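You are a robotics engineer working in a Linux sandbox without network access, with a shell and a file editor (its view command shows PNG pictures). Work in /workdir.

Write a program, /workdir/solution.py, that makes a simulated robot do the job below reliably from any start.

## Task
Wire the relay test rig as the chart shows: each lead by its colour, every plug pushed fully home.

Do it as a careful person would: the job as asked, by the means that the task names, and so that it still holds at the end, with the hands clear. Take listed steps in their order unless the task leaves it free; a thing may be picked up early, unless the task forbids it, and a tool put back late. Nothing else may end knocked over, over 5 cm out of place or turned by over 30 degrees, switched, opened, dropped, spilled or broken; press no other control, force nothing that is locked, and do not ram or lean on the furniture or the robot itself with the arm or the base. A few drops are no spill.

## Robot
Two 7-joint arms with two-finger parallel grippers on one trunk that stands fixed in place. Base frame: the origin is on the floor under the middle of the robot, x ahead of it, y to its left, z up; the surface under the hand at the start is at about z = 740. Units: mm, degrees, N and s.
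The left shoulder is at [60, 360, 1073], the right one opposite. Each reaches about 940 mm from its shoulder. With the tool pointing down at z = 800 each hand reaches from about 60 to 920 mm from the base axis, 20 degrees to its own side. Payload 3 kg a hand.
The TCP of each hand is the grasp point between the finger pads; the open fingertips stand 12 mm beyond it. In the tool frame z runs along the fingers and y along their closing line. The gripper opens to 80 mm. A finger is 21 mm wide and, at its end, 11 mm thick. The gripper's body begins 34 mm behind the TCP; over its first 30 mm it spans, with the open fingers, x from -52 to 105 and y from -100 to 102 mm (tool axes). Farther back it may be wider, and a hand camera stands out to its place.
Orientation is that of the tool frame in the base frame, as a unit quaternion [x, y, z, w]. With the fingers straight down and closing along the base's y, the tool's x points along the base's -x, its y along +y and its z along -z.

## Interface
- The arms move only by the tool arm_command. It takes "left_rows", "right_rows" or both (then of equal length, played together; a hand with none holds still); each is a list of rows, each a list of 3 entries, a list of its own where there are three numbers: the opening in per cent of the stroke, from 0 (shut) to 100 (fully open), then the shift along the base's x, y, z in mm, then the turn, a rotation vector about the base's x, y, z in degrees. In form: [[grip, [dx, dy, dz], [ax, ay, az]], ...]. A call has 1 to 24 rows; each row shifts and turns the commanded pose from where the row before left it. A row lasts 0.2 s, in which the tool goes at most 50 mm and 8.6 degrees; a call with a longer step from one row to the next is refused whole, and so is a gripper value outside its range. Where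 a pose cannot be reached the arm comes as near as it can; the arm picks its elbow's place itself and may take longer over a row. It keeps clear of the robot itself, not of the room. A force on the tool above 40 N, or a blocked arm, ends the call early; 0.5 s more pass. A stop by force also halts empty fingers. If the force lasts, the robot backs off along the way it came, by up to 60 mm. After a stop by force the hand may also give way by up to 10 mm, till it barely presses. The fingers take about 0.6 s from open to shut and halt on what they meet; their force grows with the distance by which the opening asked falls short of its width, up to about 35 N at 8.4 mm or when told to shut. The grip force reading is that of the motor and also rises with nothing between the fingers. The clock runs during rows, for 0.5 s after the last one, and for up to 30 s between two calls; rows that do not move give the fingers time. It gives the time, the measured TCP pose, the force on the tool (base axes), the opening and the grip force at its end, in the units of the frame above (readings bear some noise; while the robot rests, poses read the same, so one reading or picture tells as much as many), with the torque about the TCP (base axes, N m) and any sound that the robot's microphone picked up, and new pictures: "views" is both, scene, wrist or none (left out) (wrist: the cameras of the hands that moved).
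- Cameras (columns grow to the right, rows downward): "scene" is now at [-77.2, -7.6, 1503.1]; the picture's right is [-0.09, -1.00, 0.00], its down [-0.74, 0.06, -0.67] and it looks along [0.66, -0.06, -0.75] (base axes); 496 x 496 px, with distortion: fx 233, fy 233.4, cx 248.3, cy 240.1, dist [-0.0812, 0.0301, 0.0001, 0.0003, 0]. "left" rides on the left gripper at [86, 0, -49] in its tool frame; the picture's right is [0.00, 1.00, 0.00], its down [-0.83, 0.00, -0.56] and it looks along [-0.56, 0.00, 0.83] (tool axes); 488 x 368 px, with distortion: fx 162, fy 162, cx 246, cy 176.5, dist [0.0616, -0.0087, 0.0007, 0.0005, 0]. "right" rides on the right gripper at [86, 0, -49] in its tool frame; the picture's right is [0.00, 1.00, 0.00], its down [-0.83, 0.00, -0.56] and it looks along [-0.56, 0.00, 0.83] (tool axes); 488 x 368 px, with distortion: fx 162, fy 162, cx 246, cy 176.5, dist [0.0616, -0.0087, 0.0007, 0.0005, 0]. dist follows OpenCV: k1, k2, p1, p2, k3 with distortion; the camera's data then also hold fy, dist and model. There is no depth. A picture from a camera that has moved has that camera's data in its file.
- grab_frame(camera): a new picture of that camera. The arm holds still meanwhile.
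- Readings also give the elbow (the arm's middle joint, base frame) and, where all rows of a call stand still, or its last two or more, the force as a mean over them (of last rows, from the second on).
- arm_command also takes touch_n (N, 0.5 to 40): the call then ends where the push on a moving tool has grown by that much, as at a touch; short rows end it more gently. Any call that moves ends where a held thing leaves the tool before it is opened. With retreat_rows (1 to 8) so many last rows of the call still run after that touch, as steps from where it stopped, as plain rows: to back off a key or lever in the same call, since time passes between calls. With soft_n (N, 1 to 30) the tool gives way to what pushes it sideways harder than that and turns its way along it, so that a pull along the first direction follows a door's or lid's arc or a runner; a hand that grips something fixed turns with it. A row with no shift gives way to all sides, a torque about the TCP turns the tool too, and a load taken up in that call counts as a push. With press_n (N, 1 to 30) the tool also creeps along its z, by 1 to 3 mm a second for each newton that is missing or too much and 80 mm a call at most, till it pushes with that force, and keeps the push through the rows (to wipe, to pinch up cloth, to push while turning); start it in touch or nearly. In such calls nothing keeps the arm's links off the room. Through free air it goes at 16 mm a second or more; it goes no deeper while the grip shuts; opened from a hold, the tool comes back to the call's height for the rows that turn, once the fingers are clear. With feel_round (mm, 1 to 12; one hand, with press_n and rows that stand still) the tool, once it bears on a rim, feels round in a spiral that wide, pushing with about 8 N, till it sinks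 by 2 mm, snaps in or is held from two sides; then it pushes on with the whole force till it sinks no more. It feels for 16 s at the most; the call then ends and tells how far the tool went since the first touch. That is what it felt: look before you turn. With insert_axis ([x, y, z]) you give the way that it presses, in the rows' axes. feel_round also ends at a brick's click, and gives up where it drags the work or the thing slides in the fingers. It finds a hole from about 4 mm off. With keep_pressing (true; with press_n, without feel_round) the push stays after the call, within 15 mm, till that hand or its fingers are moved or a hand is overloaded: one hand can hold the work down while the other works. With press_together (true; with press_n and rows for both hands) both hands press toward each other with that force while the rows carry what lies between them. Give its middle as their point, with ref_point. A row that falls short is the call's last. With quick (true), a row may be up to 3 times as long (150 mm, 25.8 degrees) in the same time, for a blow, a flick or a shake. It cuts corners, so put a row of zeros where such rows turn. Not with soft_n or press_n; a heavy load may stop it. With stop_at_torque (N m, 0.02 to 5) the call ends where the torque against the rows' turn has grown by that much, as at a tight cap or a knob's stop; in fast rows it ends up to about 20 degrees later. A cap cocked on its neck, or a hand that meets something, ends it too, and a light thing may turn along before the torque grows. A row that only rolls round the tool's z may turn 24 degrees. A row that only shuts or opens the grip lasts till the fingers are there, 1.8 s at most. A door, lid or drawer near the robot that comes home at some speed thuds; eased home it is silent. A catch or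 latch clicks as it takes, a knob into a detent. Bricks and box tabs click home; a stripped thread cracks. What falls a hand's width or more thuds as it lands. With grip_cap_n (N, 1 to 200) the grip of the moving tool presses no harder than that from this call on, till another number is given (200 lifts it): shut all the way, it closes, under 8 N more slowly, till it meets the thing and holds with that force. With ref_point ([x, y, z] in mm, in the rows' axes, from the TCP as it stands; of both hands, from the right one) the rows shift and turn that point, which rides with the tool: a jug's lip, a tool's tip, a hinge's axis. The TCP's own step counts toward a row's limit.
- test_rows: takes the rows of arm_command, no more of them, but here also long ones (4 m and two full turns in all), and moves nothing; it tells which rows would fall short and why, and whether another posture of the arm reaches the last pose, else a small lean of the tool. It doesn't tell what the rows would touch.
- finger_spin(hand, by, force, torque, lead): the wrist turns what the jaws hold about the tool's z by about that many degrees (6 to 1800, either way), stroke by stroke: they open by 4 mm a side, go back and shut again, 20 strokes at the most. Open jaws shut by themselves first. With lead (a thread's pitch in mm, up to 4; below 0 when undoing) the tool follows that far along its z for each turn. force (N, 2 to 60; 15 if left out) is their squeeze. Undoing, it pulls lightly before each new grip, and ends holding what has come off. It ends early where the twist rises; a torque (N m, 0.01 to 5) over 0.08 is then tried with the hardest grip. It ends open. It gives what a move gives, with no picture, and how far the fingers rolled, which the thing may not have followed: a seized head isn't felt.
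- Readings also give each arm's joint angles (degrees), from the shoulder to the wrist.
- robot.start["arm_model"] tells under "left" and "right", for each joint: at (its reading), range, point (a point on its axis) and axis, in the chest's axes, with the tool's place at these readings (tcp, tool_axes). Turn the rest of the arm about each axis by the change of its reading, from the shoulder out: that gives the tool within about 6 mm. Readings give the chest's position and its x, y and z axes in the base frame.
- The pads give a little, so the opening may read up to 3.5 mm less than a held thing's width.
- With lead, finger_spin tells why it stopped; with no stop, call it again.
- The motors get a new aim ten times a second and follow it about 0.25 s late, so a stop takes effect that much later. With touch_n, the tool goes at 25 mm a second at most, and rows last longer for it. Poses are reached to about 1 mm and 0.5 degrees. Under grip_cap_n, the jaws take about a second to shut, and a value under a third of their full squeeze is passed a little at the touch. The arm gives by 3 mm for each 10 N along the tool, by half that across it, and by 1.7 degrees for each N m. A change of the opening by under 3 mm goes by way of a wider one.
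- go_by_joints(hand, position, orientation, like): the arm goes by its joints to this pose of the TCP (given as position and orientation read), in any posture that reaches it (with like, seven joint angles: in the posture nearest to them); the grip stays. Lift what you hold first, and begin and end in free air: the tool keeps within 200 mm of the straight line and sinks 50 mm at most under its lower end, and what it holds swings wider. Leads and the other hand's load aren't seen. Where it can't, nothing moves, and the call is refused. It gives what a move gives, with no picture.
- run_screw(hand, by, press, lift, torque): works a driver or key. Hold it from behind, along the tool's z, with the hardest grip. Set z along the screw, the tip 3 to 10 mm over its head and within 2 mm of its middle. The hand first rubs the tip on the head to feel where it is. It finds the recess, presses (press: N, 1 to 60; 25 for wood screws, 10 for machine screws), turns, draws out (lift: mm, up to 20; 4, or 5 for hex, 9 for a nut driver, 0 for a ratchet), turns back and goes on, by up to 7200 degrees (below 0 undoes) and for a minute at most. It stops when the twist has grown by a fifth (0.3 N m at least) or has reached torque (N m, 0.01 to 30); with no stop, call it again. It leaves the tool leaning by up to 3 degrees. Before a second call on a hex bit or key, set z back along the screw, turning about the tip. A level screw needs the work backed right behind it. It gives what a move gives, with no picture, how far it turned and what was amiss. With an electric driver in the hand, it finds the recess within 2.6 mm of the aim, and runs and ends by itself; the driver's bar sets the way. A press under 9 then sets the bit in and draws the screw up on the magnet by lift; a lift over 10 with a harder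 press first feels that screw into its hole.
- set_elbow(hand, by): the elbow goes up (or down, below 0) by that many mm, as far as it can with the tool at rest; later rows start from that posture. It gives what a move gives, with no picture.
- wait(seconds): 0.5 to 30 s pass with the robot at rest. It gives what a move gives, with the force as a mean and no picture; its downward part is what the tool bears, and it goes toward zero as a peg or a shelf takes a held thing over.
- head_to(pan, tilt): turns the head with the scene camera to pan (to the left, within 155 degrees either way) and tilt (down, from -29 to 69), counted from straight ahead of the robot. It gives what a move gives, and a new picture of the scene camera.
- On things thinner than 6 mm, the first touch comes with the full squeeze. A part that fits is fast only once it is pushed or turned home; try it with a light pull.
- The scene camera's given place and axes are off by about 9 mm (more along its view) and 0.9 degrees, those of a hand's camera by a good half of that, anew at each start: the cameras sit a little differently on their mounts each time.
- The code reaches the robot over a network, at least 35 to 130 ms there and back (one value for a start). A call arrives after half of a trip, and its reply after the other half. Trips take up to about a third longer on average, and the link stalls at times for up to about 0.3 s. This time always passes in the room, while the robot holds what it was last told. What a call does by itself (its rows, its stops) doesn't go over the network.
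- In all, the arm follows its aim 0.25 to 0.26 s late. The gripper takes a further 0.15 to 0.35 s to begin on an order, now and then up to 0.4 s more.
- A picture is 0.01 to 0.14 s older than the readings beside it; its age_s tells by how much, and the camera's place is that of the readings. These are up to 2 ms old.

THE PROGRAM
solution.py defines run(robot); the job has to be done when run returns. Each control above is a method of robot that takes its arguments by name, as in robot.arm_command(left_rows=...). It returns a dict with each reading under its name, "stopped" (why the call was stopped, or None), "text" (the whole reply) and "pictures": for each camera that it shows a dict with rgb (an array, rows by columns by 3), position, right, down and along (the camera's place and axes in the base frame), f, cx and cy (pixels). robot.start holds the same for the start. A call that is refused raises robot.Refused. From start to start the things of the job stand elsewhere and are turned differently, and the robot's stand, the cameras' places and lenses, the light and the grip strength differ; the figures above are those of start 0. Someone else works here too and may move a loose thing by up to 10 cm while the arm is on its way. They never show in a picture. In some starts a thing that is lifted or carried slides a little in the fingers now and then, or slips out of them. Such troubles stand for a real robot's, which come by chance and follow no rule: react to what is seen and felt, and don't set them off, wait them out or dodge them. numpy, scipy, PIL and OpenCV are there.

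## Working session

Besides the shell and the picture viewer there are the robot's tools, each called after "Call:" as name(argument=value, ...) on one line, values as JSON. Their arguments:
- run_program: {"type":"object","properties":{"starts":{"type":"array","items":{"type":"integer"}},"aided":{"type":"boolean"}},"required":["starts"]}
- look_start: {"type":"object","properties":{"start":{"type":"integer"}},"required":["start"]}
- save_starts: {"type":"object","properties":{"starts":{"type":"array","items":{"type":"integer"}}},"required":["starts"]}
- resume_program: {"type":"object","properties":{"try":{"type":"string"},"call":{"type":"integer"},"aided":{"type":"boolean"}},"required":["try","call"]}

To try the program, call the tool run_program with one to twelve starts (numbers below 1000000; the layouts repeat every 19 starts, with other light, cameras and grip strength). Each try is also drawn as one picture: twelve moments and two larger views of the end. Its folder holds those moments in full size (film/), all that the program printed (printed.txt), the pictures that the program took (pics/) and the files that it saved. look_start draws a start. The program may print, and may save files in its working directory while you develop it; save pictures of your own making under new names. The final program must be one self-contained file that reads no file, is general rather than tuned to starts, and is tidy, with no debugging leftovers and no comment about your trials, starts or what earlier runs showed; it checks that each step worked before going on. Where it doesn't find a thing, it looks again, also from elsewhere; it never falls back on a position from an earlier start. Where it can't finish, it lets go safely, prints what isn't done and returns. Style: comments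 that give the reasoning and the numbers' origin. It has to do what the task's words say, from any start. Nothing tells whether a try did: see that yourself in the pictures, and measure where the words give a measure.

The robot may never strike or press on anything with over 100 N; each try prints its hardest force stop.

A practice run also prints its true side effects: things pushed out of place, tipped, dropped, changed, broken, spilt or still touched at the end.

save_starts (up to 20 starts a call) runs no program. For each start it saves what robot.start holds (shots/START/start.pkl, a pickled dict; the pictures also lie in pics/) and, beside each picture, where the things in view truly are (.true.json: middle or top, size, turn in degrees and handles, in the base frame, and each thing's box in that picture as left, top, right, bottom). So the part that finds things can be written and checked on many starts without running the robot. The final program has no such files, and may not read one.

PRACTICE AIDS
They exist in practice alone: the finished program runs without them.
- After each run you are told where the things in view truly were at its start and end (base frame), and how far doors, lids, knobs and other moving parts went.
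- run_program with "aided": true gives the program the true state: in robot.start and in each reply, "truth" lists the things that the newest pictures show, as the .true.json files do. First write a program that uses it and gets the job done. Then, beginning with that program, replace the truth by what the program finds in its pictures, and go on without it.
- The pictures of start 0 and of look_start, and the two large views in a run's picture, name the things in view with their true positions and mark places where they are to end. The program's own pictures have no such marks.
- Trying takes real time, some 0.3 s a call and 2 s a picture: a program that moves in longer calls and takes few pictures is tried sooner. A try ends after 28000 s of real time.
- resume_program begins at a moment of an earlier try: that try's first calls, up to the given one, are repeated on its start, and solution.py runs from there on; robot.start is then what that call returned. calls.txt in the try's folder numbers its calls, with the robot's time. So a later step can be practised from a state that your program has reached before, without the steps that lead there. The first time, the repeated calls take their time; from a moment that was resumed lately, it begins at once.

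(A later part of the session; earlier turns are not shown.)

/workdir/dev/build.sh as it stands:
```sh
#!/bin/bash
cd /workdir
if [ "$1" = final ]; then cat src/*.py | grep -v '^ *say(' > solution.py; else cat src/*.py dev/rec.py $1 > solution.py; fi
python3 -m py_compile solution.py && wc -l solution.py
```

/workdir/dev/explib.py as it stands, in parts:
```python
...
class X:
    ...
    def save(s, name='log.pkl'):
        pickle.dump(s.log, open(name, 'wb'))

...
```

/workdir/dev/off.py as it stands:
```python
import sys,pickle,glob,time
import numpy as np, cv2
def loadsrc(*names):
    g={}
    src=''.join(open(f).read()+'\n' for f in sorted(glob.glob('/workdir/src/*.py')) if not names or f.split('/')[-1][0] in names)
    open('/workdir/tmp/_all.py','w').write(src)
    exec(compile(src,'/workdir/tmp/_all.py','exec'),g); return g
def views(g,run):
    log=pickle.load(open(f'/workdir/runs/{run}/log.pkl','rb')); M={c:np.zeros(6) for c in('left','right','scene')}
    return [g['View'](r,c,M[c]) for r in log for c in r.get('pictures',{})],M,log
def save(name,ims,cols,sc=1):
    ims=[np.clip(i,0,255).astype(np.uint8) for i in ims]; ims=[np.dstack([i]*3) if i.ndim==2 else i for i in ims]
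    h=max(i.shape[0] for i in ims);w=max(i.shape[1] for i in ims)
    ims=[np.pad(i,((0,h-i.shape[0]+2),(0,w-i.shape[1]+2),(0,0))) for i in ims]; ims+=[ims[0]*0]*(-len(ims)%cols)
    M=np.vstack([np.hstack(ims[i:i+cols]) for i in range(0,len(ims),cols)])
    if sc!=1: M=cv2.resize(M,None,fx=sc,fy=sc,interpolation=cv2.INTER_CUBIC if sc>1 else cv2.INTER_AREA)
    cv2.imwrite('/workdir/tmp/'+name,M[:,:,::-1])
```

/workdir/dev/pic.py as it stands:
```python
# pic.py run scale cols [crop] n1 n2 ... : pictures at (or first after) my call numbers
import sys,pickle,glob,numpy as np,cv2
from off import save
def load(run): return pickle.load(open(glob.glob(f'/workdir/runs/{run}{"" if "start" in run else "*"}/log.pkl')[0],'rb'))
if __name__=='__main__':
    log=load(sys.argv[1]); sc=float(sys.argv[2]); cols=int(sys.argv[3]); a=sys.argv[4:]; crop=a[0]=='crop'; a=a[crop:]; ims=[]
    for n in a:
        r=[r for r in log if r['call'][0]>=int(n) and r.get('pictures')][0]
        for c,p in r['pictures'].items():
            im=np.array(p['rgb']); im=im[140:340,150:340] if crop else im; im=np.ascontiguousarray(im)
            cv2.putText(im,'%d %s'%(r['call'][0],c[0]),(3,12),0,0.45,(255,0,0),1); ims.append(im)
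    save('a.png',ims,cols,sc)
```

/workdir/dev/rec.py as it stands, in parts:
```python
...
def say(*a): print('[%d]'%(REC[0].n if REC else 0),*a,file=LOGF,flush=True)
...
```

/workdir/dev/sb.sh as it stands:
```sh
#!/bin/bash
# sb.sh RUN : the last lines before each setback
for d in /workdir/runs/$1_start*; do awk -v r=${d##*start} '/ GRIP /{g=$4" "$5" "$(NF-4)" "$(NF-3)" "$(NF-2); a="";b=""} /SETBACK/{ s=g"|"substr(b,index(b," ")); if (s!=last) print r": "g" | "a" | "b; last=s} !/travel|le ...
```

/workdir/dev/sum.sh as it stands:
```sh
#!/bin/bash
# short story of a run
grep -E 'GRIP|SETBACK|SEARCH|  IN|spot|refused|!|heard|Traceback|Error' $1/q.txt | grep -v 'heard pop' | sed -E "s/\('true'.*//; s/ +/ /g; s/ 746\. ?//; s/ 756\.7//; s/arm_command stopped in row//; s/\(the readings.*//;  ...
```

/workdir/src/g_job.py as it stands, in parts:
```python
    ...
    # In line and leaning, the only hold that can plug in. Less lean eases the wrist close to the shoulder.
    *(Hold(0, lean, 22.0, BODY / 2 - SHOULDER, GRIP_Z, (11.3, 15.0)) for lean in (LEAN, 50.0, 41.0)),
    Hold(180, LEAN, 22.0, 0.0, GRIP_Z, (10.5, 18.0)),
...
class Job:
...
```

Call:
run_program(starts=[298,294,301,293,296,302,288,299,287,285,286,289])

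```text
start 298: the program ran to its end; ended at 1345 s after 801 calls; force stops 0; side effects: none; picture: runs/038_start298/film.png
truly, at the start (base frame, mm): red test lead middle [496.0, 14.0, 742.0]; red banana plug middle [484.0, 251.0, 746.0], turned -152.0 degrees; red banana plug middle [508.0, -222.0, 746.0], turned 36.0 degrees; blue test lead middle [589.0, 124.0, 742.0]; blue banana plug middle [639.0, 355.0, 746.0], turned -18.0 degrees; blue banana plug middle [541.0, -109.0, 746.0], turned 10.0 degrees; green test lead middle [596.0, -78.0, 742.0]; green banana plug middle [610.0, 159.0, 746.0], turned -14.0 degrees; green banana plug middle [580.0, -314.0, 746.0], turned 136.0 degrees; yellow test lead middle [621.0, 0.0, 742.0]; yellow banana plug middle [615.0, 237.0, 746.0], turned -144.0 degrees; yellow banana plug middle [627.0, -237.0, 746.0], turned 111.0 degrees; black test lead middle [683.0, 29.0, 742.0]; black banana plug middle [668.0, 266.0, 746.0], turned -17.0 degrees; black banana plug middle [702.0, -207.0, 746.0], turned 17.0 degrees; milliohm meter middle [828.0, -273.0, 802.0], turned -91.0 degrees
truly, at the end (base frame, mm): red test lead middle [597.0, 82.0, 765.0]; red banana plug middle [732.0, 35.0, 792.0], turned 124.0 degrees; red banana plug middle [711.0, 157.0, 792.0], turned 1.0 degrees; blue test lead middle [615.0, -183.0, 763.0]; green test lead middle [597.0, 145.0, 765.0]; green banana plug middle [729.0, 75.0, 792.0], turned 95.0 degrees; green banana plug middle [703.0, 247.0, 792.0], turned -83.0 degrees; yellow test lead middle [620.0, -198.0, 763.0]; black test lead middle [603.0, 84.0, 762.0]; black banana plug middle [735.0, -5.0, 792.0], turned 104.0 degrees; black banana plug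 middle [707.0, 202.0, 792.0], turned -152.0 degrees; yellow scrap tray middle [647.0, 940.0, 754.0], turned -90.0 degrees
The rig is wired as the chart shows.

start 294: the program ran to its end; ended at 1469 s after 908 calls; force stops 0; side effects: none; picture: runs/038_start294/film.png
truly, at the start (base frame, mm): red test lead middle [284.0, -68.0, 742.0]; red banana plug middle [289.0, 169.0, 746.0], turned -156.0 degrees; red banana plug middle [278.0, -304.0, 746.0], turned 32.0 degrees; blue test lead middle [337.0, -68.0, 742.0]; blue banana plug middle [356.0, 168.0, 746.0], turned -18.0 degrees; blue banana plug middle [319.0, -304.0, 746.0], turned 28.0 degrees; green test lead middle [444.0, -104.0, 742.0]; green banana plug middle [447.0, 133.0, 746.0], turned -106.0 degrees; green banana plug middle [436.0, -341.0, 746.0], turned 121.0 degrees; yellow test lead middle [404.0, 71.0, 742.0]; yellow banana plug middle [382.0, 307.0, 746.0], turned -148.0 degrees; yellow banana plug middle [425.0, -165.0, 746.0], turned 135.0 degrees; black test lead middle [467.0, 23.0, 742.0]; black banana plug middle [461.0, 259.0, 746.0], turned -19.0 degrees; black banana plug middle [474.0, -215.0, 746.0], turned 25.0 degrees; bench supply middle [614.0, 204.0, 802.0], turned -87.0 degrees
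truly, at the end (base frame, mm): red test lead middle [385.0, 90.0, 767.0]; red banana plug middle [506.0, 25.0, 792.0], turned -86.0 degrees; red banana plug middle [514.0, 154.0, 792.0], turned 93.0 degrees; blue test lead middle [404.0, -200.0, 767.0]; blue banana plug middle [518.0, -135.0, 792.0], turned -86.0 degrees; blue banana plug middle [536.0, -260.0, 792.0], turned 78.0 degrees; green test lead middle [389.0, 149.0, 761.0]; green banana plug middle [503.0, 64.0, 792.0], turned 95.0 degrees; green banana plug middle [509.0, 244.0, 792.0], turned -87.0 degrees; yellow test lead middle [402.0, -193.0, 766.0]; yellow banana plug middle [516.0, -95.0, 792.0], turned 95.0 degrees; yellow banana plug middle [526.0, -304.0, 792.0], turned -87.0 degrees; black test lead middle [397.0, 81.0, 763.0]; black banana plug middle [511.0, 199.0, 792.0], turned 93.0 degrees; black banana plug middle [509.0, -15.0, 792.0], turned 95.0 degrees; yellow scrap tray middle [447.0, 940.0, 754.0], turned -90.0 degrees
The rig is wired as the chart shows.

start 301: the program ran to its end; ended at 1475 s after 897 calls; force stops 0; side effects: none; picture: runs/038_start301/film.png
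truly, at the start (base frame, mm): red test lead middle [285.0, -118.0, 742.0]; red banana plug middle [296.0, 119.0, 746.0], turned -157.0 degrees; red banana plug middle [274.0, -355.0, 746.0], turned 31.0 degrees; blue test lead middle [328.0, 35.0, 742.0]; blue banana plug middle [321.0, 272.0, 746.0], turned -11.0 degrees; blue banana plug middle [336.0, -202.0, 746.0], turned 35.0 degrees; green test lead middle [402.0, -95.0, 742.0]; green banana plug middle [392.0, 142.0, 746.0], turned -146.0 degrees; green banana plug middle [411.0, -331.0, 746.0], turned 145.0 degrees; yellow test lead middle [434.0, 32.0, 742.0]; yellow banana plug middle [428.0, 268.0, 746.0], turned -152.0 degrees; yellow banana plug middle [440.0, -205.0, 746.0], turned 131.0 degrees; black test lead middle [462.0, -91.0, 742.0]; black banana plug middle [474.0, 145.0, 746.0], turned -23.0 degrees; black banana plug middle [453.0, -328.0, 746.0], turned 11.0 degrees; bench supply middle [642.0, 220.0, 802.0], turned -82.0 degrees
truly, at the end (base frame, mm): red test lead middle [402.0, 100.0, 762.0]; red banana plug middle [546.0, 161.0, 792.0], turned 98.0 degrees; red banana plug middle [499.0, 34.0, 792.0], turned 99.0 degrees; blue test lead middle [393.0, -193.0, 768.0]; blue banana plug middle [522.0, -258.0, 792.0], turned -94.0 degrees; blue banana plug middle [516.0, -125.0, 792.0], turned 96.0 degrees; green test lead middle [397.0, 145.0, 763.0]; green banana plug middle [496.0, 74.0, 792.0], turned 95.0 degrees; green banana plug middle [533.0, 250.0, 792.0], turned 97.0 degrees; yellow test lead middle [399.0, -196.0, 764.0]; yellow banana plug middle [518.0, -302.0, 792.0], turned 86.0 degrees; yellow banana plug middle [512.0, -85.0, 792.0], turned 139.0 degrees;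 black test lead middle [404.0, 91.0, 768.0]; black banana plug middle [504.0, -6.0, 792.0], turned -84.0 degrees; black banana plug middle [540.0, 205.0, 792.0], turned 98.0 degrees; yellow scrap tray middle [447.0, 940.0, 754.0], turned -90.0 degrees
The rig is wired as the chart shows.

start 293: the program ran to its end; ended at 1779 s after 1124 calls; force stops 0; side effects: none; picture: runs/038_start293/film.png
truly, at the start (base frame, mm): red test lead middle [299.0, -111.0, 742.0]; red banana plug middle [282.0, 126.0, 746.0], turned -151.0 degrees; red banana plug middle [316.0, -347.0, 746.0], turned 38.0 degrees; blue test lead middle [337.0, -151.0, 742.0]; blue banana plug middle [326.0, 86.0, 746.0], turned -10.0 degrees; blue banana plug middle [350.0, -388.0, 746.0], turned 36.0 degrees; green test lead middle [387.0, -231.0, 742.0]; green banana plug middle [381.0, 6.0, 746.0], turned -147.0 degrees; green banana plug middle [392.0, -468.0, 746.0], turned 145.0 degrees; yellow test lead middle [438.0, -25.0, 742.0]; yellow banana plug middle [460.0, 211.0, 746.0], turned -159.0 degrees; yellow banana plug middle [414.0, -261.0, 746.0], turned 124.0 degrees; black test lead middle [490.0, -229.0, 742.0]; black banana plug middle [492.0, 8.0, 746.0], turned -21.0 degrees; black banana plug middle [489.0, -466.0, 746.0], turned 13.0 degrees; milliohm meter middle [619.0, -362.0, 802.0], turned -97.0 degrees
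truly, at the end (base frame, mm): red test lead middle [415.0, 19.0, 762.0]; red banana plug middle [549.0, -54.0, 792.0], turned 116.0 degrees; red banana plug middle [525.0, 77.0, 792.0], turned 87.0 degrees; blue test lead middle [405.0, -261.0, 764.0]; blue banana plug middle [535.0, -213.0, 792.0], turned -95.0 degrees; blue banana plug middle [517.0, -349.0, 792.0], turned -97.0 degrees; green test lead middle [419.0, 71.0, 765.0]; green banana plug middle [530.0, 167.0, 792.0], turned 87.0 degrees; green banana plug middle [552.0, -14.0, 792.0], turned -95.0 degrees; yellow test lead middle [409.0, -262.0, 764.0]; yellow banana plug middle [539.0, -174.0, 792.0], turned 86.0 degrees; yellow banana plug middle [510.0, -393.0, 792.0], turned -97.0 degrees; black test lead middle [419.0, 14.0, 766.0]; black banana plug middle [545.0, -94.0, 792.0], turned 93.0 degrees; black banana plug middle [527.0, 122.0, 792.0], turned 85.0 degrees
The rig is wired as the chart shows.

start 296: the program ran to its end; ended at 1503 s after 899 calls; force stops 0; side effects: none; picture: runs/038_start296/film.png
truly, at the start (base frame, mm): red test lead middle [285.0, -3.0, 742.0]; red banana plug middle [293.0, 234.0, 746.0], turned -157.0 degrees; red banana plug middle [277.0, -240.0, 746.0], turned 31.0 degrees; blue test lead middle [326.0, -8.0, 742.0]; blue banana plug middle [328.0, 229.0, 746.0], turned -13.0 degrees; blue banana plug middle [327.0, -245.0, 746.0], turned 33.0 degrees; green test lead middle [355.0, -102.0, 742.0]; green banana plug middle [375.0, 134.0, 746.0], turned -154.0 degrees; green banana plug middle [333.0, -338.0, 746.0], turned 138.0 degrees; yellow test lead middle [414.0, 37.0, 742.0]; yellow banana plug middle [380.0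, 271.0, 746.0], turned -145.0 degrees; yellow banana plug middle [448.0, -198.0, 746.0], turned 138.0 degrees; black test lead middle [466.0, -80.0, 742.0]; black banana plug middle [455.0, 157.0, 746.0], turned -18.0 degrees; black banana plug middle [480.0, -316.0, 746.0], turned 16.0 degrees; milliohm meter middle [639.0, -260.0, 802.0], turned -97.0 degrees
truly, at the end (base frame, mm): red test lead middle [395.0, 103.0, 762.0]; red banana plug middle [506.0, 39.0, 792.0], turned 91.0 degrees; red banana plug middle [528.0, 175.0, 792.0], turned 74.0 degrees; blue test lead middle [400.0, -190.0, 764.0]; blue banana plug middle [507.0, -121.0, 792.0], turned -90.0 degrees; blue banana plug middle [536.0, -247.0, 792.0], turned 83.0 degrees; green test lead middle [388.0, 168.0, 769.0]; green banana plug middle [517.0, 265.0, 792.0], turned 97.0 degrees; green banana plug middle [506.0, 79.0, 792.0], turned -90.0 degrees; yellow test lead middle [400.0, -186.0, 766.0]; yellow banana plug middle [507.0, -81.0, 792.0], turned 90.0 degrees; yellow banana plug middle [531.0, -292.0, 792.0], turned -80.0 degrees; black test lead middle [400.0, 105.0, 762.0]; black banana plug middle [523.0, 220.0, 792.0], turned 102.0 degrees; black banana plug middle [507.0, -1.0, 792.0], turned -162.0 degrees; burnt probe block middle [767.0, 720.0, 758.0], turned -78.0 degrees
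The rig is wired as the chart shows.

start 302: the program ran to its end; ended at 1420 s after 910 calls; force stops 0; side effects: none; picture: runs/038_start302/film.png
truly, at the start (base frame, mm): red test lead middle [327.0, -231.0, 742.0]; red banana plug middle [293.0, 4.0, 746.0], turned 173.0 degrees; red banana plug middle [362.0, -465.0, 746.0], turned -8.0 degrees; blue test lead middle [339.0, -6.0, 742.0]; blue banana plug middle [338.0, 230.0, 746.0], turned -18.0 degrees; blue banana plug middle [369.0, -240.0, 746.0], turned 106.0 degrees; green test lead middle [440.0, -34.0, 744.0]; green banana plug middle [495.0, 196.0, 746.0], turned -3.0 degrees; green banana plug middle [398.0, -265.0, 746.0], turned -154.0 degrees; yellow test lead middle [400.0, -48.0, 742.0]; yellow banana plug middle [374.0, 183.0, 746.0], turned 142.0 degrees; yellow banana plug middle [465.0, -274.0, 746.0], turned 83.0 degrees; black test lead middle [458.0, -129.0, 742.0]; black banana plug middle [408.0, 102.0, 746.0], turned 37.0 degrees; black banana plug middle [511.0, -359.0, 746.0], turned 5.0 degrees; wiring chart middle [846.0, -120.0, 941.0], turned -90.0 degrees
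truly, at the end (base frame, mm): red test lead middle [409.0, 10.0, 763.0]; red banana plug middle [512.0, -57.0, 792.0], turned -112.0 degrees; red banana plug middle [551.0, 55.0, 792.0], turned 91.0 degrees; blue test lead middle [399.0, -286.0, 764.0]; blue banana plug middle [535.0, -350.0, 792.0], turned 101.0 degrees; blue banana plug middle [513.0, -217.0, 792.0], turned 88.0 degrees; green test lead middle [412.0, 70.0, 765.0]; green banana plug middle [512.0, -17.0, 792.0], turned 91.0 degrees; green banana plug middle [551.0, 145.0, 792.0], turned 92.0 degrees; yellow test lead middle [409.0, -283.0, 762.0]; yellow banana plug middle [535.0, -395.0, 792.0], turned -90.0 degrees; yellow banana plug middle [514.0, -177.0, 792.0], turned 96.0 degrees; black test lead middle [412.0, 11.0, 767.0]; black banana plug middle [513.0, -97.0, 792.0], turned 94.0 degrees; black banana plug middle [551.0, 100.0, 792.0], turned 90.0 degrees; yellow scrap tray middle [447.0, 840.0, 754.0], turned -90.0 degrees
The rig is wired as the chart shows.

start 288: the program ran to its end; ended at 1435 s after 878 calls; force stops 0; side effects: none; picture: runs/038_start288/film.png
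truly, at the start (base frame, mm): red test lead middle [504.0, -58.0, 742.0]; red banana plug middle [490.0, 179.0, 746.0], turned -151.0 degrees; red banana plug middle [518.0, -295.0, 746.0], turned 37.0 degrees; blue test lead middle [551.0, 47.0, 742.0]; blue banana plug middle [552.0, 283.0, 746.0], turned -13.0 degrees; blue banana plug middle [552.0, -191.0, 746.0], turned 33.0 degrees; green test lead middle [608.0, -120.0, 742.0]; green banana plug middle [604.0, 107.0, 746.0], turned 166.0 degrees; green banana plug middle [671.0, -344.0, 746.0], turned 16.0 degrees; yellow test lead middle [662.0, 113.0, 743.0]; yellow banana plug middle [675.0, 349.0, 746.0], turned -170.0 degrees; yellow banana plug middle [672.0, -124.0, 747.0], turned -81.0 degrees; black test lead middle [656.0, -92.0, 745.0]; black banana plug middle [676.0, 145.0, 746.0], turned 1.0 degrees; black banana plug middle [628.0, -328.0, 746.0], turned -11.0 degrees; milliohm meter middle [824.0, -259.0, 802.0], turned -91.0 degrees
truly, at the end (base frame, mm): red test lead middle [586.0, 92.0, 765.0]; red banana plug middle [716.0, 155.0, 792.0], turned 91.0 degrees; red banana plug middle [706.0, 39.0, 792.0], turned -98.0 degrees; blue test lead middle [585.0, -177.0, 764.0]; green test lead middle [592.0, 159.0, 763.0]; green banana plug middle [709.0, 79.0, 792.0], turned 86.0 degrees; green banana plug middle [716.0, 246.0, 792.0], turned 96.0 degrees; yellow test lead middle [594.0, -182.0, 764.0]; black test lead middle [589.0, 97.0, 764.0]; black banana plug middle [701.0, -1.0, 792.0], turned -99.0 degrees; black banana plug middle [716.0, 201.0, 792.0], turned 95.0 degrees; yellow scrap tray middle [647.0, 940.0, 754.0], turned -90.0 degrees
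The rig is wired as the chart shows.

start 299: the program ran to its end; ended at 1363 s after 838 calls; force stops 0; side effects: none; picture: runs/038_start299/film.png
truly, at the start (base frame, mm): red test lead middle [578.0, -70.0, 743.0]; red banana plug middle [539.0, 159.0, 747.0], turned 117.0 degrees; red banana plug middle [578.0, -306.0, 746.0], turned 13.0 degrees; blue test lead middle [586.0, 155.0, 743.0]; blue banana plug middle [588.0, 390.0, 746.0], turned -151.0 degrees; blue banana plug middle [646.0, -65.0, 747.0], turned -56.0 degrees; green test lead middle [619.0, -9.0, 742.0]; green banana plug middle [628.0, 229.0, 746.0], turned -159.0 degrees; green banana plug middle [609.0, -245.0, 746.0], turned 133.0 degrees; yellow test lead middle [660.0, -9.0, 742.0]; yellow banana plug middle [673.0, 227.0, 746.0], turned -154.0 degrees; yellow banana plug middle [647.0, -246.0, 746.0], turned 104.0 degrees; black test lead middle [729.0, 69.0, 742.0]; black banana plug middle [723.0, 306.0, 746.0], turned -19.0 degrees; black banana plug middle [737.0, -167.0, 746.0], turned 15.0 degrees; bench supply middle [845.0, 259.0, 802.0], turned -88.0 degrees
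truly, at the end (base frame, mm): red test lead middle [619.0, 142.0, 762.0]; red banana plug middle [742.0, 211.0, 792.0], turned -88.0 degrees; red banana plug middle [739.0, 81.0, 792.0], turned 97.0 degrees; blue test lead middle [653.0, -155.0, 762.0]; green test lead middle [617.0, 192.0, 765.0]; green banana plug middle [740.0, 301.0, 792.0], turned 91.0 degrees; green banana plug middle [734.0, 121.0, 792.0], turned 99.0 degrees; yellow test lead middle [654.0, -156.0, 767.0]; black test lead middle [631.0, 139.0, 761.0]; black banana plug middle [741.0, 256.0, 792.0], turned 111.0 degrees; black banana plug middle [745.0, 42.0, 792.0], turned 97.0 degrees; adapter plate middle [612.0, -960.0, 752.0], turned -86.0 degrees
The rig is wired as the chart shows.

start 287: the program ran to its end; ended at 1555 s after 917 calls; force stops 0; side effects: none; picture: runs/038_start287/film.png
truly, at the start (base frame, mm): red test lead middle [562.0, -75.0, 746.0]; red banana plug middle [509.0, 157.0, 746.0], turned -171.0 degrees; red banana plug middle [610.0, -306.0, 746.0], turned -170.0 degrees; blue test lead middle [451.0, 84.0, 742.0]; blue banana plug middle [475.0, 319.0, 746.0], turned -18.0 degrees; blue banana plug middle [430.0, -153.0, 746.0], turned 27.0 degrees; green test lead middle [508.0, 61.0, 742.0]; green banana plug middle [542.0, 296.0, 746.0], turned 178.0 degrees; green banana plug middle [474.0, -173.0, 746.0], turned 131.0 degrees; yellow test lead middle [584.0, -64.0, 744.0]; yellow banana plug middle [557.0, 164.0, 746.0], turned 170.0 degrees; yellow banana plug middle [569.0, -299.0, 746.0], turned -175.0 degrees; black test lead middle [597.0, 89.0, 742.0]; black banana plug middle [597.0, 325.0, 746.0], turned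 -17.0 degrees; black banana plug middle [599.0, -148.0, 746.0], turned 26.0 degrees; bench supply middle [795.0, 261.0, 802.0], turned -86.0 degrees
truly, at the end (base frame, mm): red test lead middle [546.0, 167.0, 763.0]; red banana plug middle [695.0, 210.0, 792.0], turned 94.0 degrees; red banana plug middle [638.0, 93.0, 792.0], turned -91.0 degrees; blue test lead middle [530.0, -147.0, 764.0]; green test lead middle [541.0, 213.0, 765.0]; green banana plug middle [688.0, 299.0, 792.0], turned 94.0 degrees; green banana plug middle [638.0, 133.0, 792.0], turned 72.0 degrees; yellow test lead middle [542.0, -143.0, 762.0]; black test lead middle [549.0, 153.0, 767.0]; black banana plug middle [692.0, 255.0, 792.0], turned 94.0 degrees; black banana plug middle [638.0, 53.0, 792.0], turned 89.0 degrees; adapter plate middle [512.0, -960.0, 752.0], turned -86.0 degrees
The rig is wired as the chart shows.

start 285: the program ran to its end; ended at 1478 s after 905 calls; force stops 0; side effects: none; picture: runs/038_start285/film.png
truly, at the start (base frame, mm): red test lead middle [428.0, 120.0, 744.0]; red banana plug middle [442.0, 355.0, 746.0], turned -1.0 degrees; red banana plug middle [369.0, -106.0, 746.0], turned -29.0 degrees; blue test lead middle [420.0, 104.0, 743.0]; blue banana plug middle [389.0, 334.0, 746.0], turned 8.0 degrees; blue banana plug middle [411.0, -130.0, 746.0], turned 175.0 degrees; green test lead middle [440.0, -40.0, 742.0]; green banana plug middle [456.0, 196.0, 746.0], turned -159.0 degrees; green banana plug middle [423.0, -277.0, 746.0], turned 144.0 degrees; yellow test lead middle [490.0, 22.0, 742.0]; yellow banana plug middle [490.0, 259.0, 746.0], turned -153.0 degrees; yellow banana plug middle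 [489.0, -215.0, 746.0], turned 130.0 degrees; black test lead middle [522.0, 90.0, 742.0]; black banana plug middle [521.0, 327.0, 746.0], turned -20.0 degrees; black banana plug middle [524.0, -147.0, 746.0], turned 13.0 degrees; bench supply middle [673.0, 270.0, 802.0], turned -92.0 degrees
truly, at the end (base frame, mm): red test lead middle [460.0, 175.0, 764.0]; red banana plug middle [598.0, 98.0, 792.0], turned 85.0 degrees; red banana plug middle [568.0, 228.0, 792.0], turned -92.0 degrees; blue test lead middle [450.0, -128.0, 767.0]; blue banana plug middle [587.0, -61.0, 792.0], turned -94.0 degrees; blue banana plug middle [556.0, -191.0, 792.0], turned 83.0 degrees; green test lead middle [467.0, 230.0, 761.0]; green banana plug middle [600.0, 138.0, 792.0], turned -94.0 degrees; green banana plug middle [571.0, 318.0, 792.0], turned 89.0 degrees; yellow test lead middle [453.0, -122.0, 767.0]; yellow banana plug middle [550.0, -236.0, 792.0], turned -97.0 degrees; yellow banana plug middle [590.0, -21.0, 792.0], turned 86.0 degrees; black test lead middle [467.0, 159.0, 764.0]; black banana plug middle [569.0, 274.0, 792.0], turned 88.0 degrees; black banana plug middle [595.0, 58.0, 792.0], turned 86.0 degrees; adapter plate middle [412.0, -960.0, 752.0], turned -86.0 degrees
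The rig is wired as the chart shows.

start 286: the program ran to its end; ended at 1393 s after 849 calls; force stops 0; side effects: none; picture: runs/038_start286/film.png
truly, at the start (base frame, mm): red test lead middle [437.0, -70.0, 743.0]; red banana plug middle [443.0, 167.0, 746.0], turned 100.0 degrees; red banana plug middle [443.0, -307.0, 746.0], turned 172.0 degrees; blue test lead middle [426.0, 30.0, 742.0]; blue banana plug middle [391.0, 263.0, 746.0], turned 17.0 degrees; blue banana plug middle [463.0, -205.0, 746.0], turned 28.0 degrees; green test lead middle [540.0, -118.0, 743.0]; green banana plug middle [488.0, 111.0, 746.0], turned 131.0 degrees; green banana plug middle [558.0, -352.0, 746.0], turned -121.0 degrees; yellow test lead middle [522.0, 5.0, 742.0]; yellow banana plug middle [522.0, 241.0, 746.0], turned 151.0 degrees; yellow banana plug middle [521.0, -232.0, 746.0], turned -142.0 degrees; black test lead middle [577.0, 68.0, 742.0]; black banana plug middle [582.0, 305.0, 746.0], turned -22.0 degrees; black banana plug middle [574.0, -169.0, 746.0], turned 12.0 degrees; bench supply middle [737.0, 229.0, 802.0], turned -78.0 degrees
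truly, at the end (base frame, mm): red test lead middle [526.0, 80.0, 762.0]; red banana plug middle [645.0, 164.0, 792.0], turned 103.0 degrees; red banana plug middle [652.0, 35.0, 792.0], turned 96.0 degrees; blue test lead middle [529.0, -172.0, 762.0]; blue banana plug middle [631.0, -254.0, 792.0], turned -92.0 degrees; green test lead middle [519.0, 134.0, 763.0]; green banana plug middle [626.0, 252.0, 792.0], turned 102.0 degrees; green banana plug middle [648.0, 75.0, 792.0], turned 96.0 degrees; yellow test lead middle [529.0, -185.0, 765.0]; yellow banana plug middle [630.0, -299.0, 792.0], turned -92.0 degrees; black test lead middle [528.0, 85.0, 766.0]; black banana plug middle [657.0, -4.0, 792.0], turned -86.0 degrees; black banana plug middle [636.0, 208.0, 792.0], turned 102.0 degrees; yellow scrap tray middle [547.0, 940.0, 754.0], turned -90.0 degrees
The rig is wired as the chart shows.

start 289: the program ran to its end; ended at 1383 s after 846 calls; force stops 0; side effects: none; picture: runs/038_start289/film.png
truly, at the start (base frame, mm): red test lead middle [385.0, -9.0, 742.0]; red banana plug middle [370.0, 228.0, 746.0], turned -149.0 degrees; red banana plug middle [399.0, -245.0, 746.0], turned 90.0 degrees; blue test lead middle [457.0, 139.0, 744.0]; blue banana plug middle [500.0, 371.0, 746.0], turned -15.0 degrees; blue banana plug middle [381.0, -85.0, 746.0], turned -113.0 degrees; green test lead middle [459.0, -52.0, 742.0]; green banana plug middle [417.0, 181.0, 746.0], turned 3.0 degrees; green banana plug middle [503.0, -283.0, 746.0], turned -8.0 degrees; yellow test lead middle [449.0, 51.0, 744.0]; yellow banana plug middle [450.0, 287.0, 746.0], turned -14.0 degrees; yellow banana plug middle [444.0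, -186.0, 746.0], turned -91.0 degrees; black test lead middle [533.0, 94.0, 742.0]; black banana plug middle [550.0, 330.0, 746.0], turned -25.0 degrees; black banana plug middle [518.0, -143.0, 746.0], turned 9.0 degrees; milliohm meter middle [665.0, -200.0, 802.0], turned -85.0 degrees
truly, at the end (base frame, mm): red test lead middle [454.0, 142.0, 765.0]; red banana plug middle [587.0, 206.0, 792.0], turned -82.0 degrees; red banana plug middle [566.0, 91.0, 792.0], turned 91.0 degrees; blue test lead middle [445.0, -141.0, 763.0]; green test lead middle [446.0, 205.0, 765.0]; green banana plug middle [564.0, 130.0, 792.0], turned -88.0 degrees; green banana plug middle [574.0, 295.0, 792.0], turned 99.0 degrees; yellow test lead middle [454.0, -144.0, 762.0]; black test lead middle [458.0, 141.0, 762.0]; black banana plug middle [581.0, 251.0, 792.0], turned 100.0 degrees; black banana plug middle [567.0, 51.0, 792.0], turned 91.0 degrees; adapter plate middle [412.0, -960.0, 752.0], turned -86.0 degrees; yellow scrap tray middle [497.0, 990.0, 754.0], turned -90.0 degrees
The rig is wired as the chart shows.
```

```bash
cd /workdir; ls runs | tail -13; dev/sb.sh 038 200; for d in runs/038_start*; do echo -n "${d##*start}:$(grep -c ' GRIP ' $d/q.txt)/$(grep -c 'GRIP fetch' $d/q.txt)/$(grep -c 'CABLE' $d/q.txt)/$(grep -c SEARCH $d/q.txt) "; done
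```

```text
037_start279
038_start285
038_start286
038_start287
038_start288
038_start289
038_start293
038_start294
038_start296
038_start298
038_start299
038_start301
038_start302
287: stow red left 0 0 | [535] way stow red left [7.4] (([904.6, 561.3, 770.7]), 35, 44.0) | [539] down [-1. 1. 8.5] [-0.8 0.6 0.8]
288: stow yellow right 0 44 | [225] down [ 0.8 -1.1 -0.7] [-0.8 0.5 1. ] | [226] shut 11.3 42.8 [-0.2 0.5 2. ] [ 0.7 -1.4 -0.1]
299: plug green left 0 44 | [745] down [1.9 0. 0. ] [-0.6 0.4 0.5] | [746] shut 11.1 43.9 [-0.2 0.3 0.1] [ 2.7 0. -0.1]
285:17/2/0/0 286:17/2/0/0 287:18/2/0/0 288:17/2/0/0 289:16/2/0/0 293:18/2/0/0 294:16/2/0/0 296:16/2/0/0 298:16/1/0/0 299:17/2/0/0 301:16/1/0/0 302:15/1/0/0 
```

```bash
cd /workdir && grep -h -E ' GRIP |  shut|  IN|SETBACK' runs/03[2-58]_start*/q.txt | awk '/ GRIP /{t=$(NF-3); if ($0 ~ /CABLE/) t="c"; e=$4} /shut/{ if (t=="0") {k=int($4/8)*8; w[k]=w[k]" "$3} } END {for (k in w) print k":"w[k]}' | python3 -c "
import sys,numpy as np
for l in sorted(sys.stdin,key=lambda l:int(l.split(':')[0])):
    k,v=l.split(':'); v=np.sort(np.array(v.split(),float)); print(k,len(v),v[:8],np.percentile(v,[25,50,75]),v[-3:])
"; dev/sum.sh runs/038_start293 100 | cut -c1-90; ls runs/038_start298/film | head -20
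```

```text
16 118 [12.7 12.8 12.8 12.8 12.8 12.9 12.9 12.9] [13.  13.2 13.2] [13.4 13.4 13.5]
24 214 [11.5 11.5 11.5 11.5 11.6 11.7 11.8 11.8] [12.9 13.  13.1] [13.3 13.4 13.5]
32 187 [11.4 12.  12.1 12.5 12.5 12.6 12.6 12.6] [12.8 12.9 13. ] [13.3 13.3 13.3]
40 208 [11.1 11.1 11.3 11.3 11.5 12.2 12.4 12.4] [12.7 12.8 12.9] [13.1 13.2 13.2]

[71] stow red [282 116] 95 L 0 44 jig 1 
[128] stow blue [325 76] 93 R 0 44 jig 5 
[191] stow yellow [ 414 -252] -96 R 0 44 jig 4 
[247] stow green [380 -4] 91 L 0 44 jig 0 
[308] fetch black [491 -1] 90 L 70 44 jig 2 
[348] stow black [400 -28] 85 L 0 44 jig 2 
[393] plug green [445 345] -177 L 0 44 jig 0  IN True 
[447] plug green [375 296] 49 R 0 44 supply 0  IN True 
[486] plug yellow [ 443 -555] 178 R 0 44 jig 4  IN True 
[543] fetch yellow [ 387 -491] -65 R 180 44 meter 2 
[572] plug yellow [ 433 -540] -60 R 0 41 meter 2  IN True 
[648] plug red [898 429] 26 L 0 44 jig 1  IN True 
[723] plug red [368 272] 78 L 0 44 supply 2  IN True 
[755] plug blue [ 887 -660] -31 R 0 44 jig 5  IN True 
[836] plug blue [ 387 -542] -85 R 0 44 meter 1  IN True 
[921] stow black [451 297] -179 L 0 0 jig 2 
[964] plug black [459 380] 178 L 0 44 jig 2  IN True 
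[1018] plug black [355 227] 75 L 0 44 supply 1  IN True 
00_0s.png
01_48s.png
02_101s.png
03_167s.png
04_236s.png
05_334s.png
06_463s.png
07_639s.png
08_830s.png
09_1021s.png
10_1199s.png
11_1345s.png
```

View /workdir/runs/038_start298/film.png

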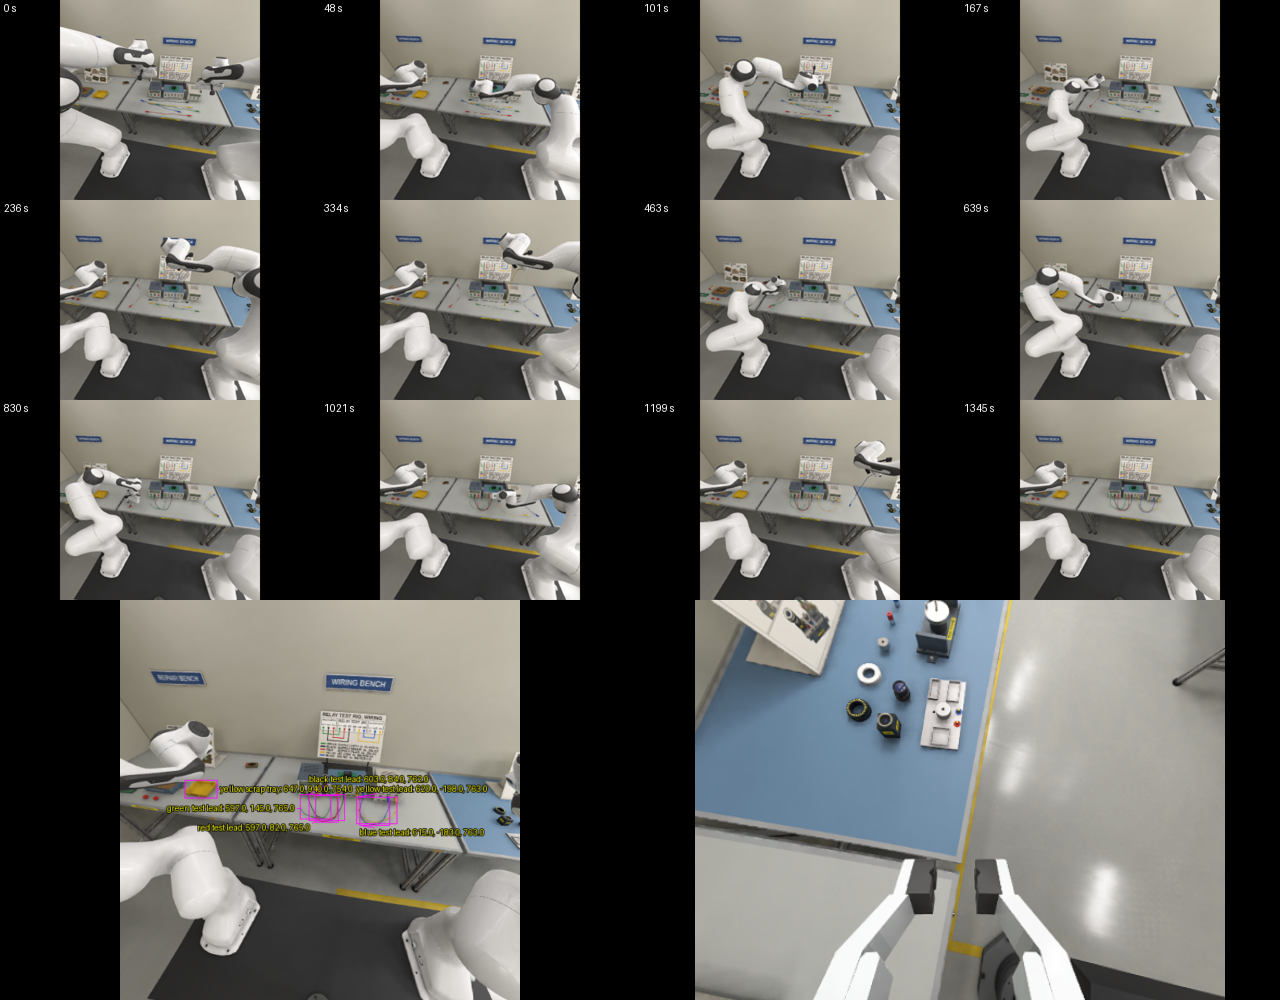

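```bash
cd /workdir/dev && python3 - <<'EOF'
from pic import *
log=load('038_start298')
P=[r for r in log if r.get('pictures')]
ch=[r for r in P if r['call'][0]<=62][-1]; c=list(ch['pictures'])[0]
im=np.array(ch['pictures'][c]['rgb'])
ims=[cv2.resize(im[40:224,122:366],None,fx=2,fy=2,interpolation=cv2.INTER_CUBIC)]+[np.array(list(r['pictures'].values())[0]['rgb']) for r in P[-10::2]]
save('a.png',ims,3,1)
EOF
```

```text
(no output)
```

View /workdir/tmp/a.png

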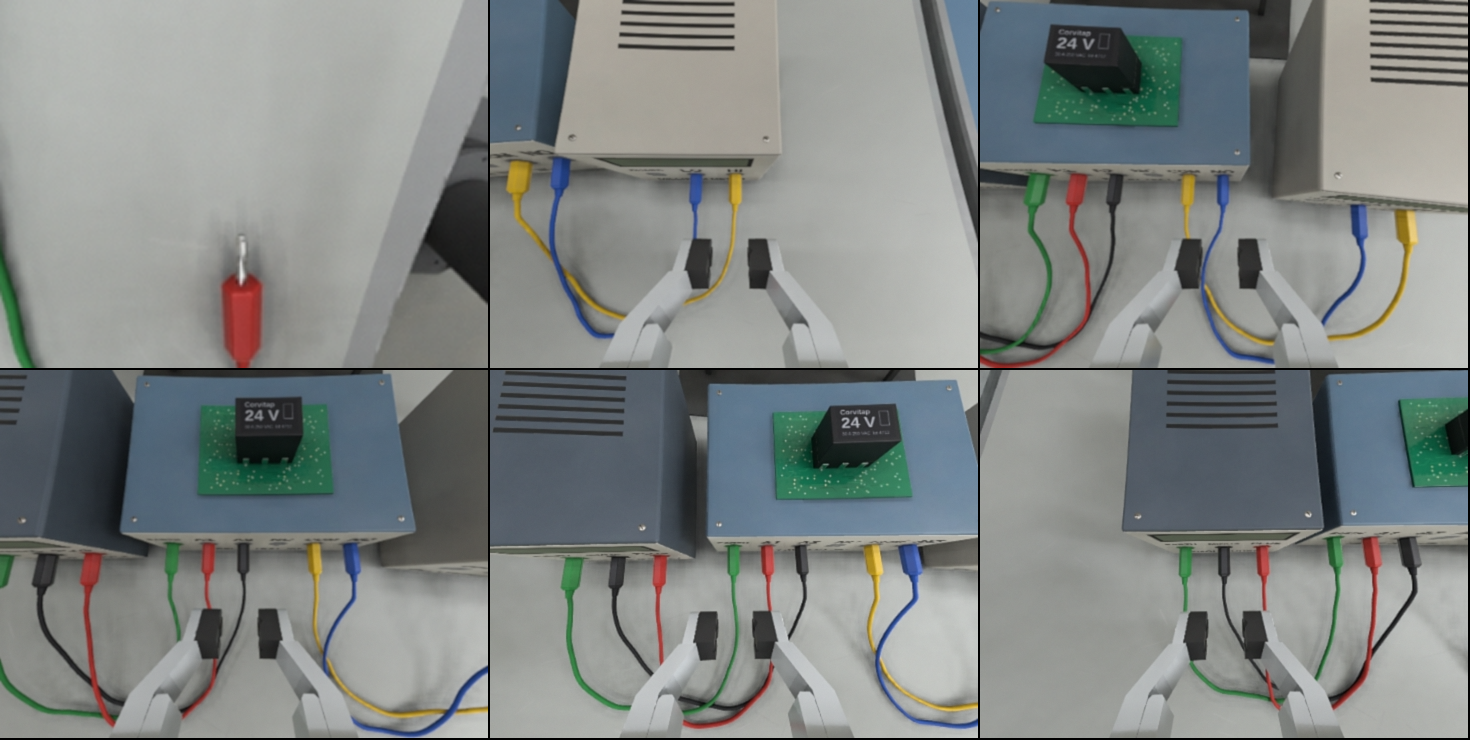

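```bash
cd /workdir/dev && n=$(grep -m1 "'green': \[" ../runs/038_start285/q.txt | sed -E 's/^\[([0-9]+)\].*/\1/'); python3 - <<EOF
from pic import *
log=load('038_start285')
ch=[r for r in log if r.get('pictures') and r['call'][0]<=$n][-1]; c=list(ch['pictures'])[0]
im=np.array(ch['pictures'][c]['rgb'])
save('a.png',[im[:230,90:400]],1,3)
EOF
cat ../src/c_chart.py
```

```text
# ---------------------------------------------------------------------------
# The chart
# ---------------------------------------------------------------------------
def read_chart(view, jig):
    """{colour: its two (instrument, terminal number)}, or None if unreadable.

    The chart draws all twelve terminals in one row: a dot in the lead's colour
    where one goes, a ring where none does. A reading counts only if the twelve
    marks are evenly spread and show each colour exactly twice."""
    step = 1.5
    # Seen on an upright plane about where the chart stands, the row is straight.
    z, y = np.meshgrid(np.arange(1350, 850, -step), jig.pose[1] + np.arange(400, -400, -step), indexing='ij')
    rgb, seen = view.sample(np.stack([np.full_like(y, jig.pose[0] + 260), y, z], -1))
    paper = cv2.blur(cv2.dilate(cv2.blur(rgb, (5, 5)), np.ones((21, 21), np.uint8)), (21, 21))
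    ratio = rgb / paper
    ink = cv2.GaussianBlur(np.clip(1 - ratio.min(-1), 0, 1) * seen, (0, 0), 3.0)
    shares = colour_shares(cv2.blur(ratio, (3, 3)))
    peaks = np.argwhere((ink >= cv2.dilate(ink, np.ones((5, 5), np.uint8))) & (ink > 0.15))
    if len(peaks) < 12:
        return None
    table = np.array([shares[c][tuple(peaks.T)] for c in COLOURS])
    kind = np.where(table.max(0) > 0.6, table.argmax(0), len(COLOURS))
    strength = ink[tuple(peaks.T)]
    terminals = [(name, k) for name, spec in INSTRUMENTS.items() for k in range(len(spec[-1]))]
    # The gap between two instruments is a fifth wider than that inside one.
    slots = np.cumsum([1.2 if k == 0 else 1.0 for _, k in terminals])
    slots = (slots - slots[0]) / (slots[-1] - slots[0])
    span = peaks[None] - peaks[:, None]
    wide = (span[..., 1] * step > 240) & (span[..., 1] * step < 480) & (np.abs(span[..., 0]) < 0.15 * span[..., 1])
    first, last = np.nonzero(wide)
    miss, nearest = cKDTree(peaks).query(peaks[first, None] + slots[:, None] * span[first, last, None])
    counts = (kind[nearest][..., None] == np.arange(len(COLOURS))).sum(1)
    valid = (miss.max(1) < 0.033 * span[first, last, 1]) & (counts == 2).all(1)
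    if not valid.any():
        return None
    row = kind[nearest[np.where(valid, strength[nearest].sum(1) - 0.03 * miss.sum(1), -np.inf).argmax()]]
    return {colour: [terminals[n] for n in np.flatnonzero(row == c)] for c, colour in enumerate(COLOURS)}
```

View /workdir/tmp/a.png

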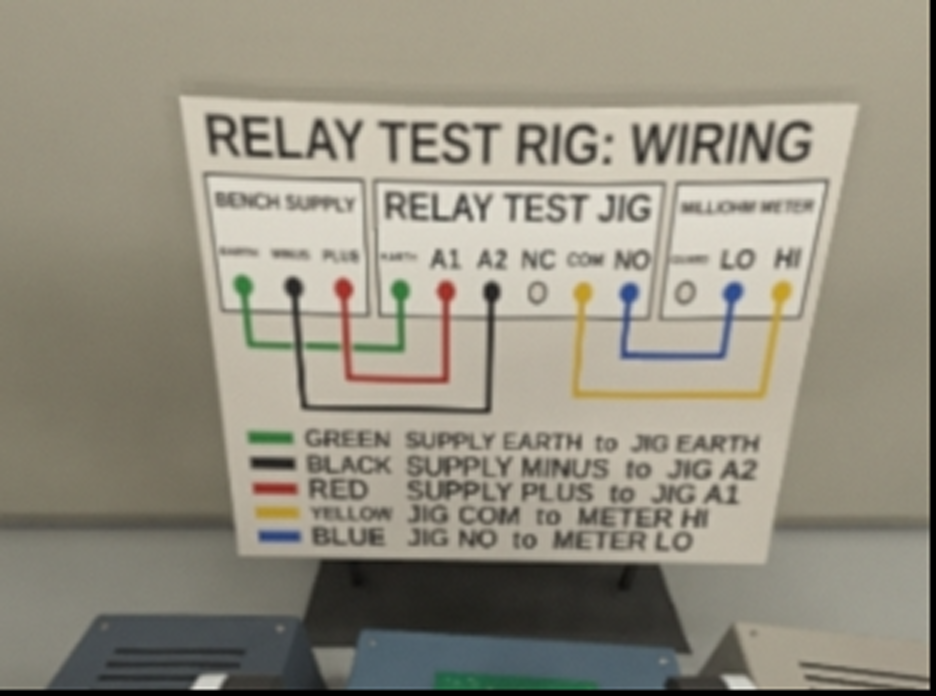

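```bash
cd /workdir && sed -i 's/GRIP_Z, (11.3, 15.0)) for lean/GRIP_Z, (10.5, 15.0)) for lean/' src/g_job.py && cat > dev/e19.py <<'EOF'

_choose=Job.choose; CNT=[0]; ONLY=[False]; _grips=Job.grips
Job.grips=lambda s,plug,arm,hold,walls: [] if (ONLY[0] and not plug.back) or (not plug.back and hold.turn%180) else _grips(s,plug,arm,hold,walls)
def choose(self):
    CNT[0]+=1; n=sum(len(b.filled) for b in self.boxes)
    ONLY[0]=n==1 and CNT[-1]!=-1
    if n==1: CNT.append(-1)
    r=_choose(self)
    ONLY[0]=False
    if r[0] is None: say('NOCABLE'); r=_choose(self)
    return r
Job.choose=choose
_handle=Job.handle
def handle(self,grip,plan):
    if sum(len(b.filled) for b in self.boxes)>=2 or CNT[0]>13: raise self.robot.Refused('experiment over')
    return _handle(self,grip,plan)
Job.handle=handle
EOF
dev/build.sh dev/e19.py
```

```text
1915 solution.py
```

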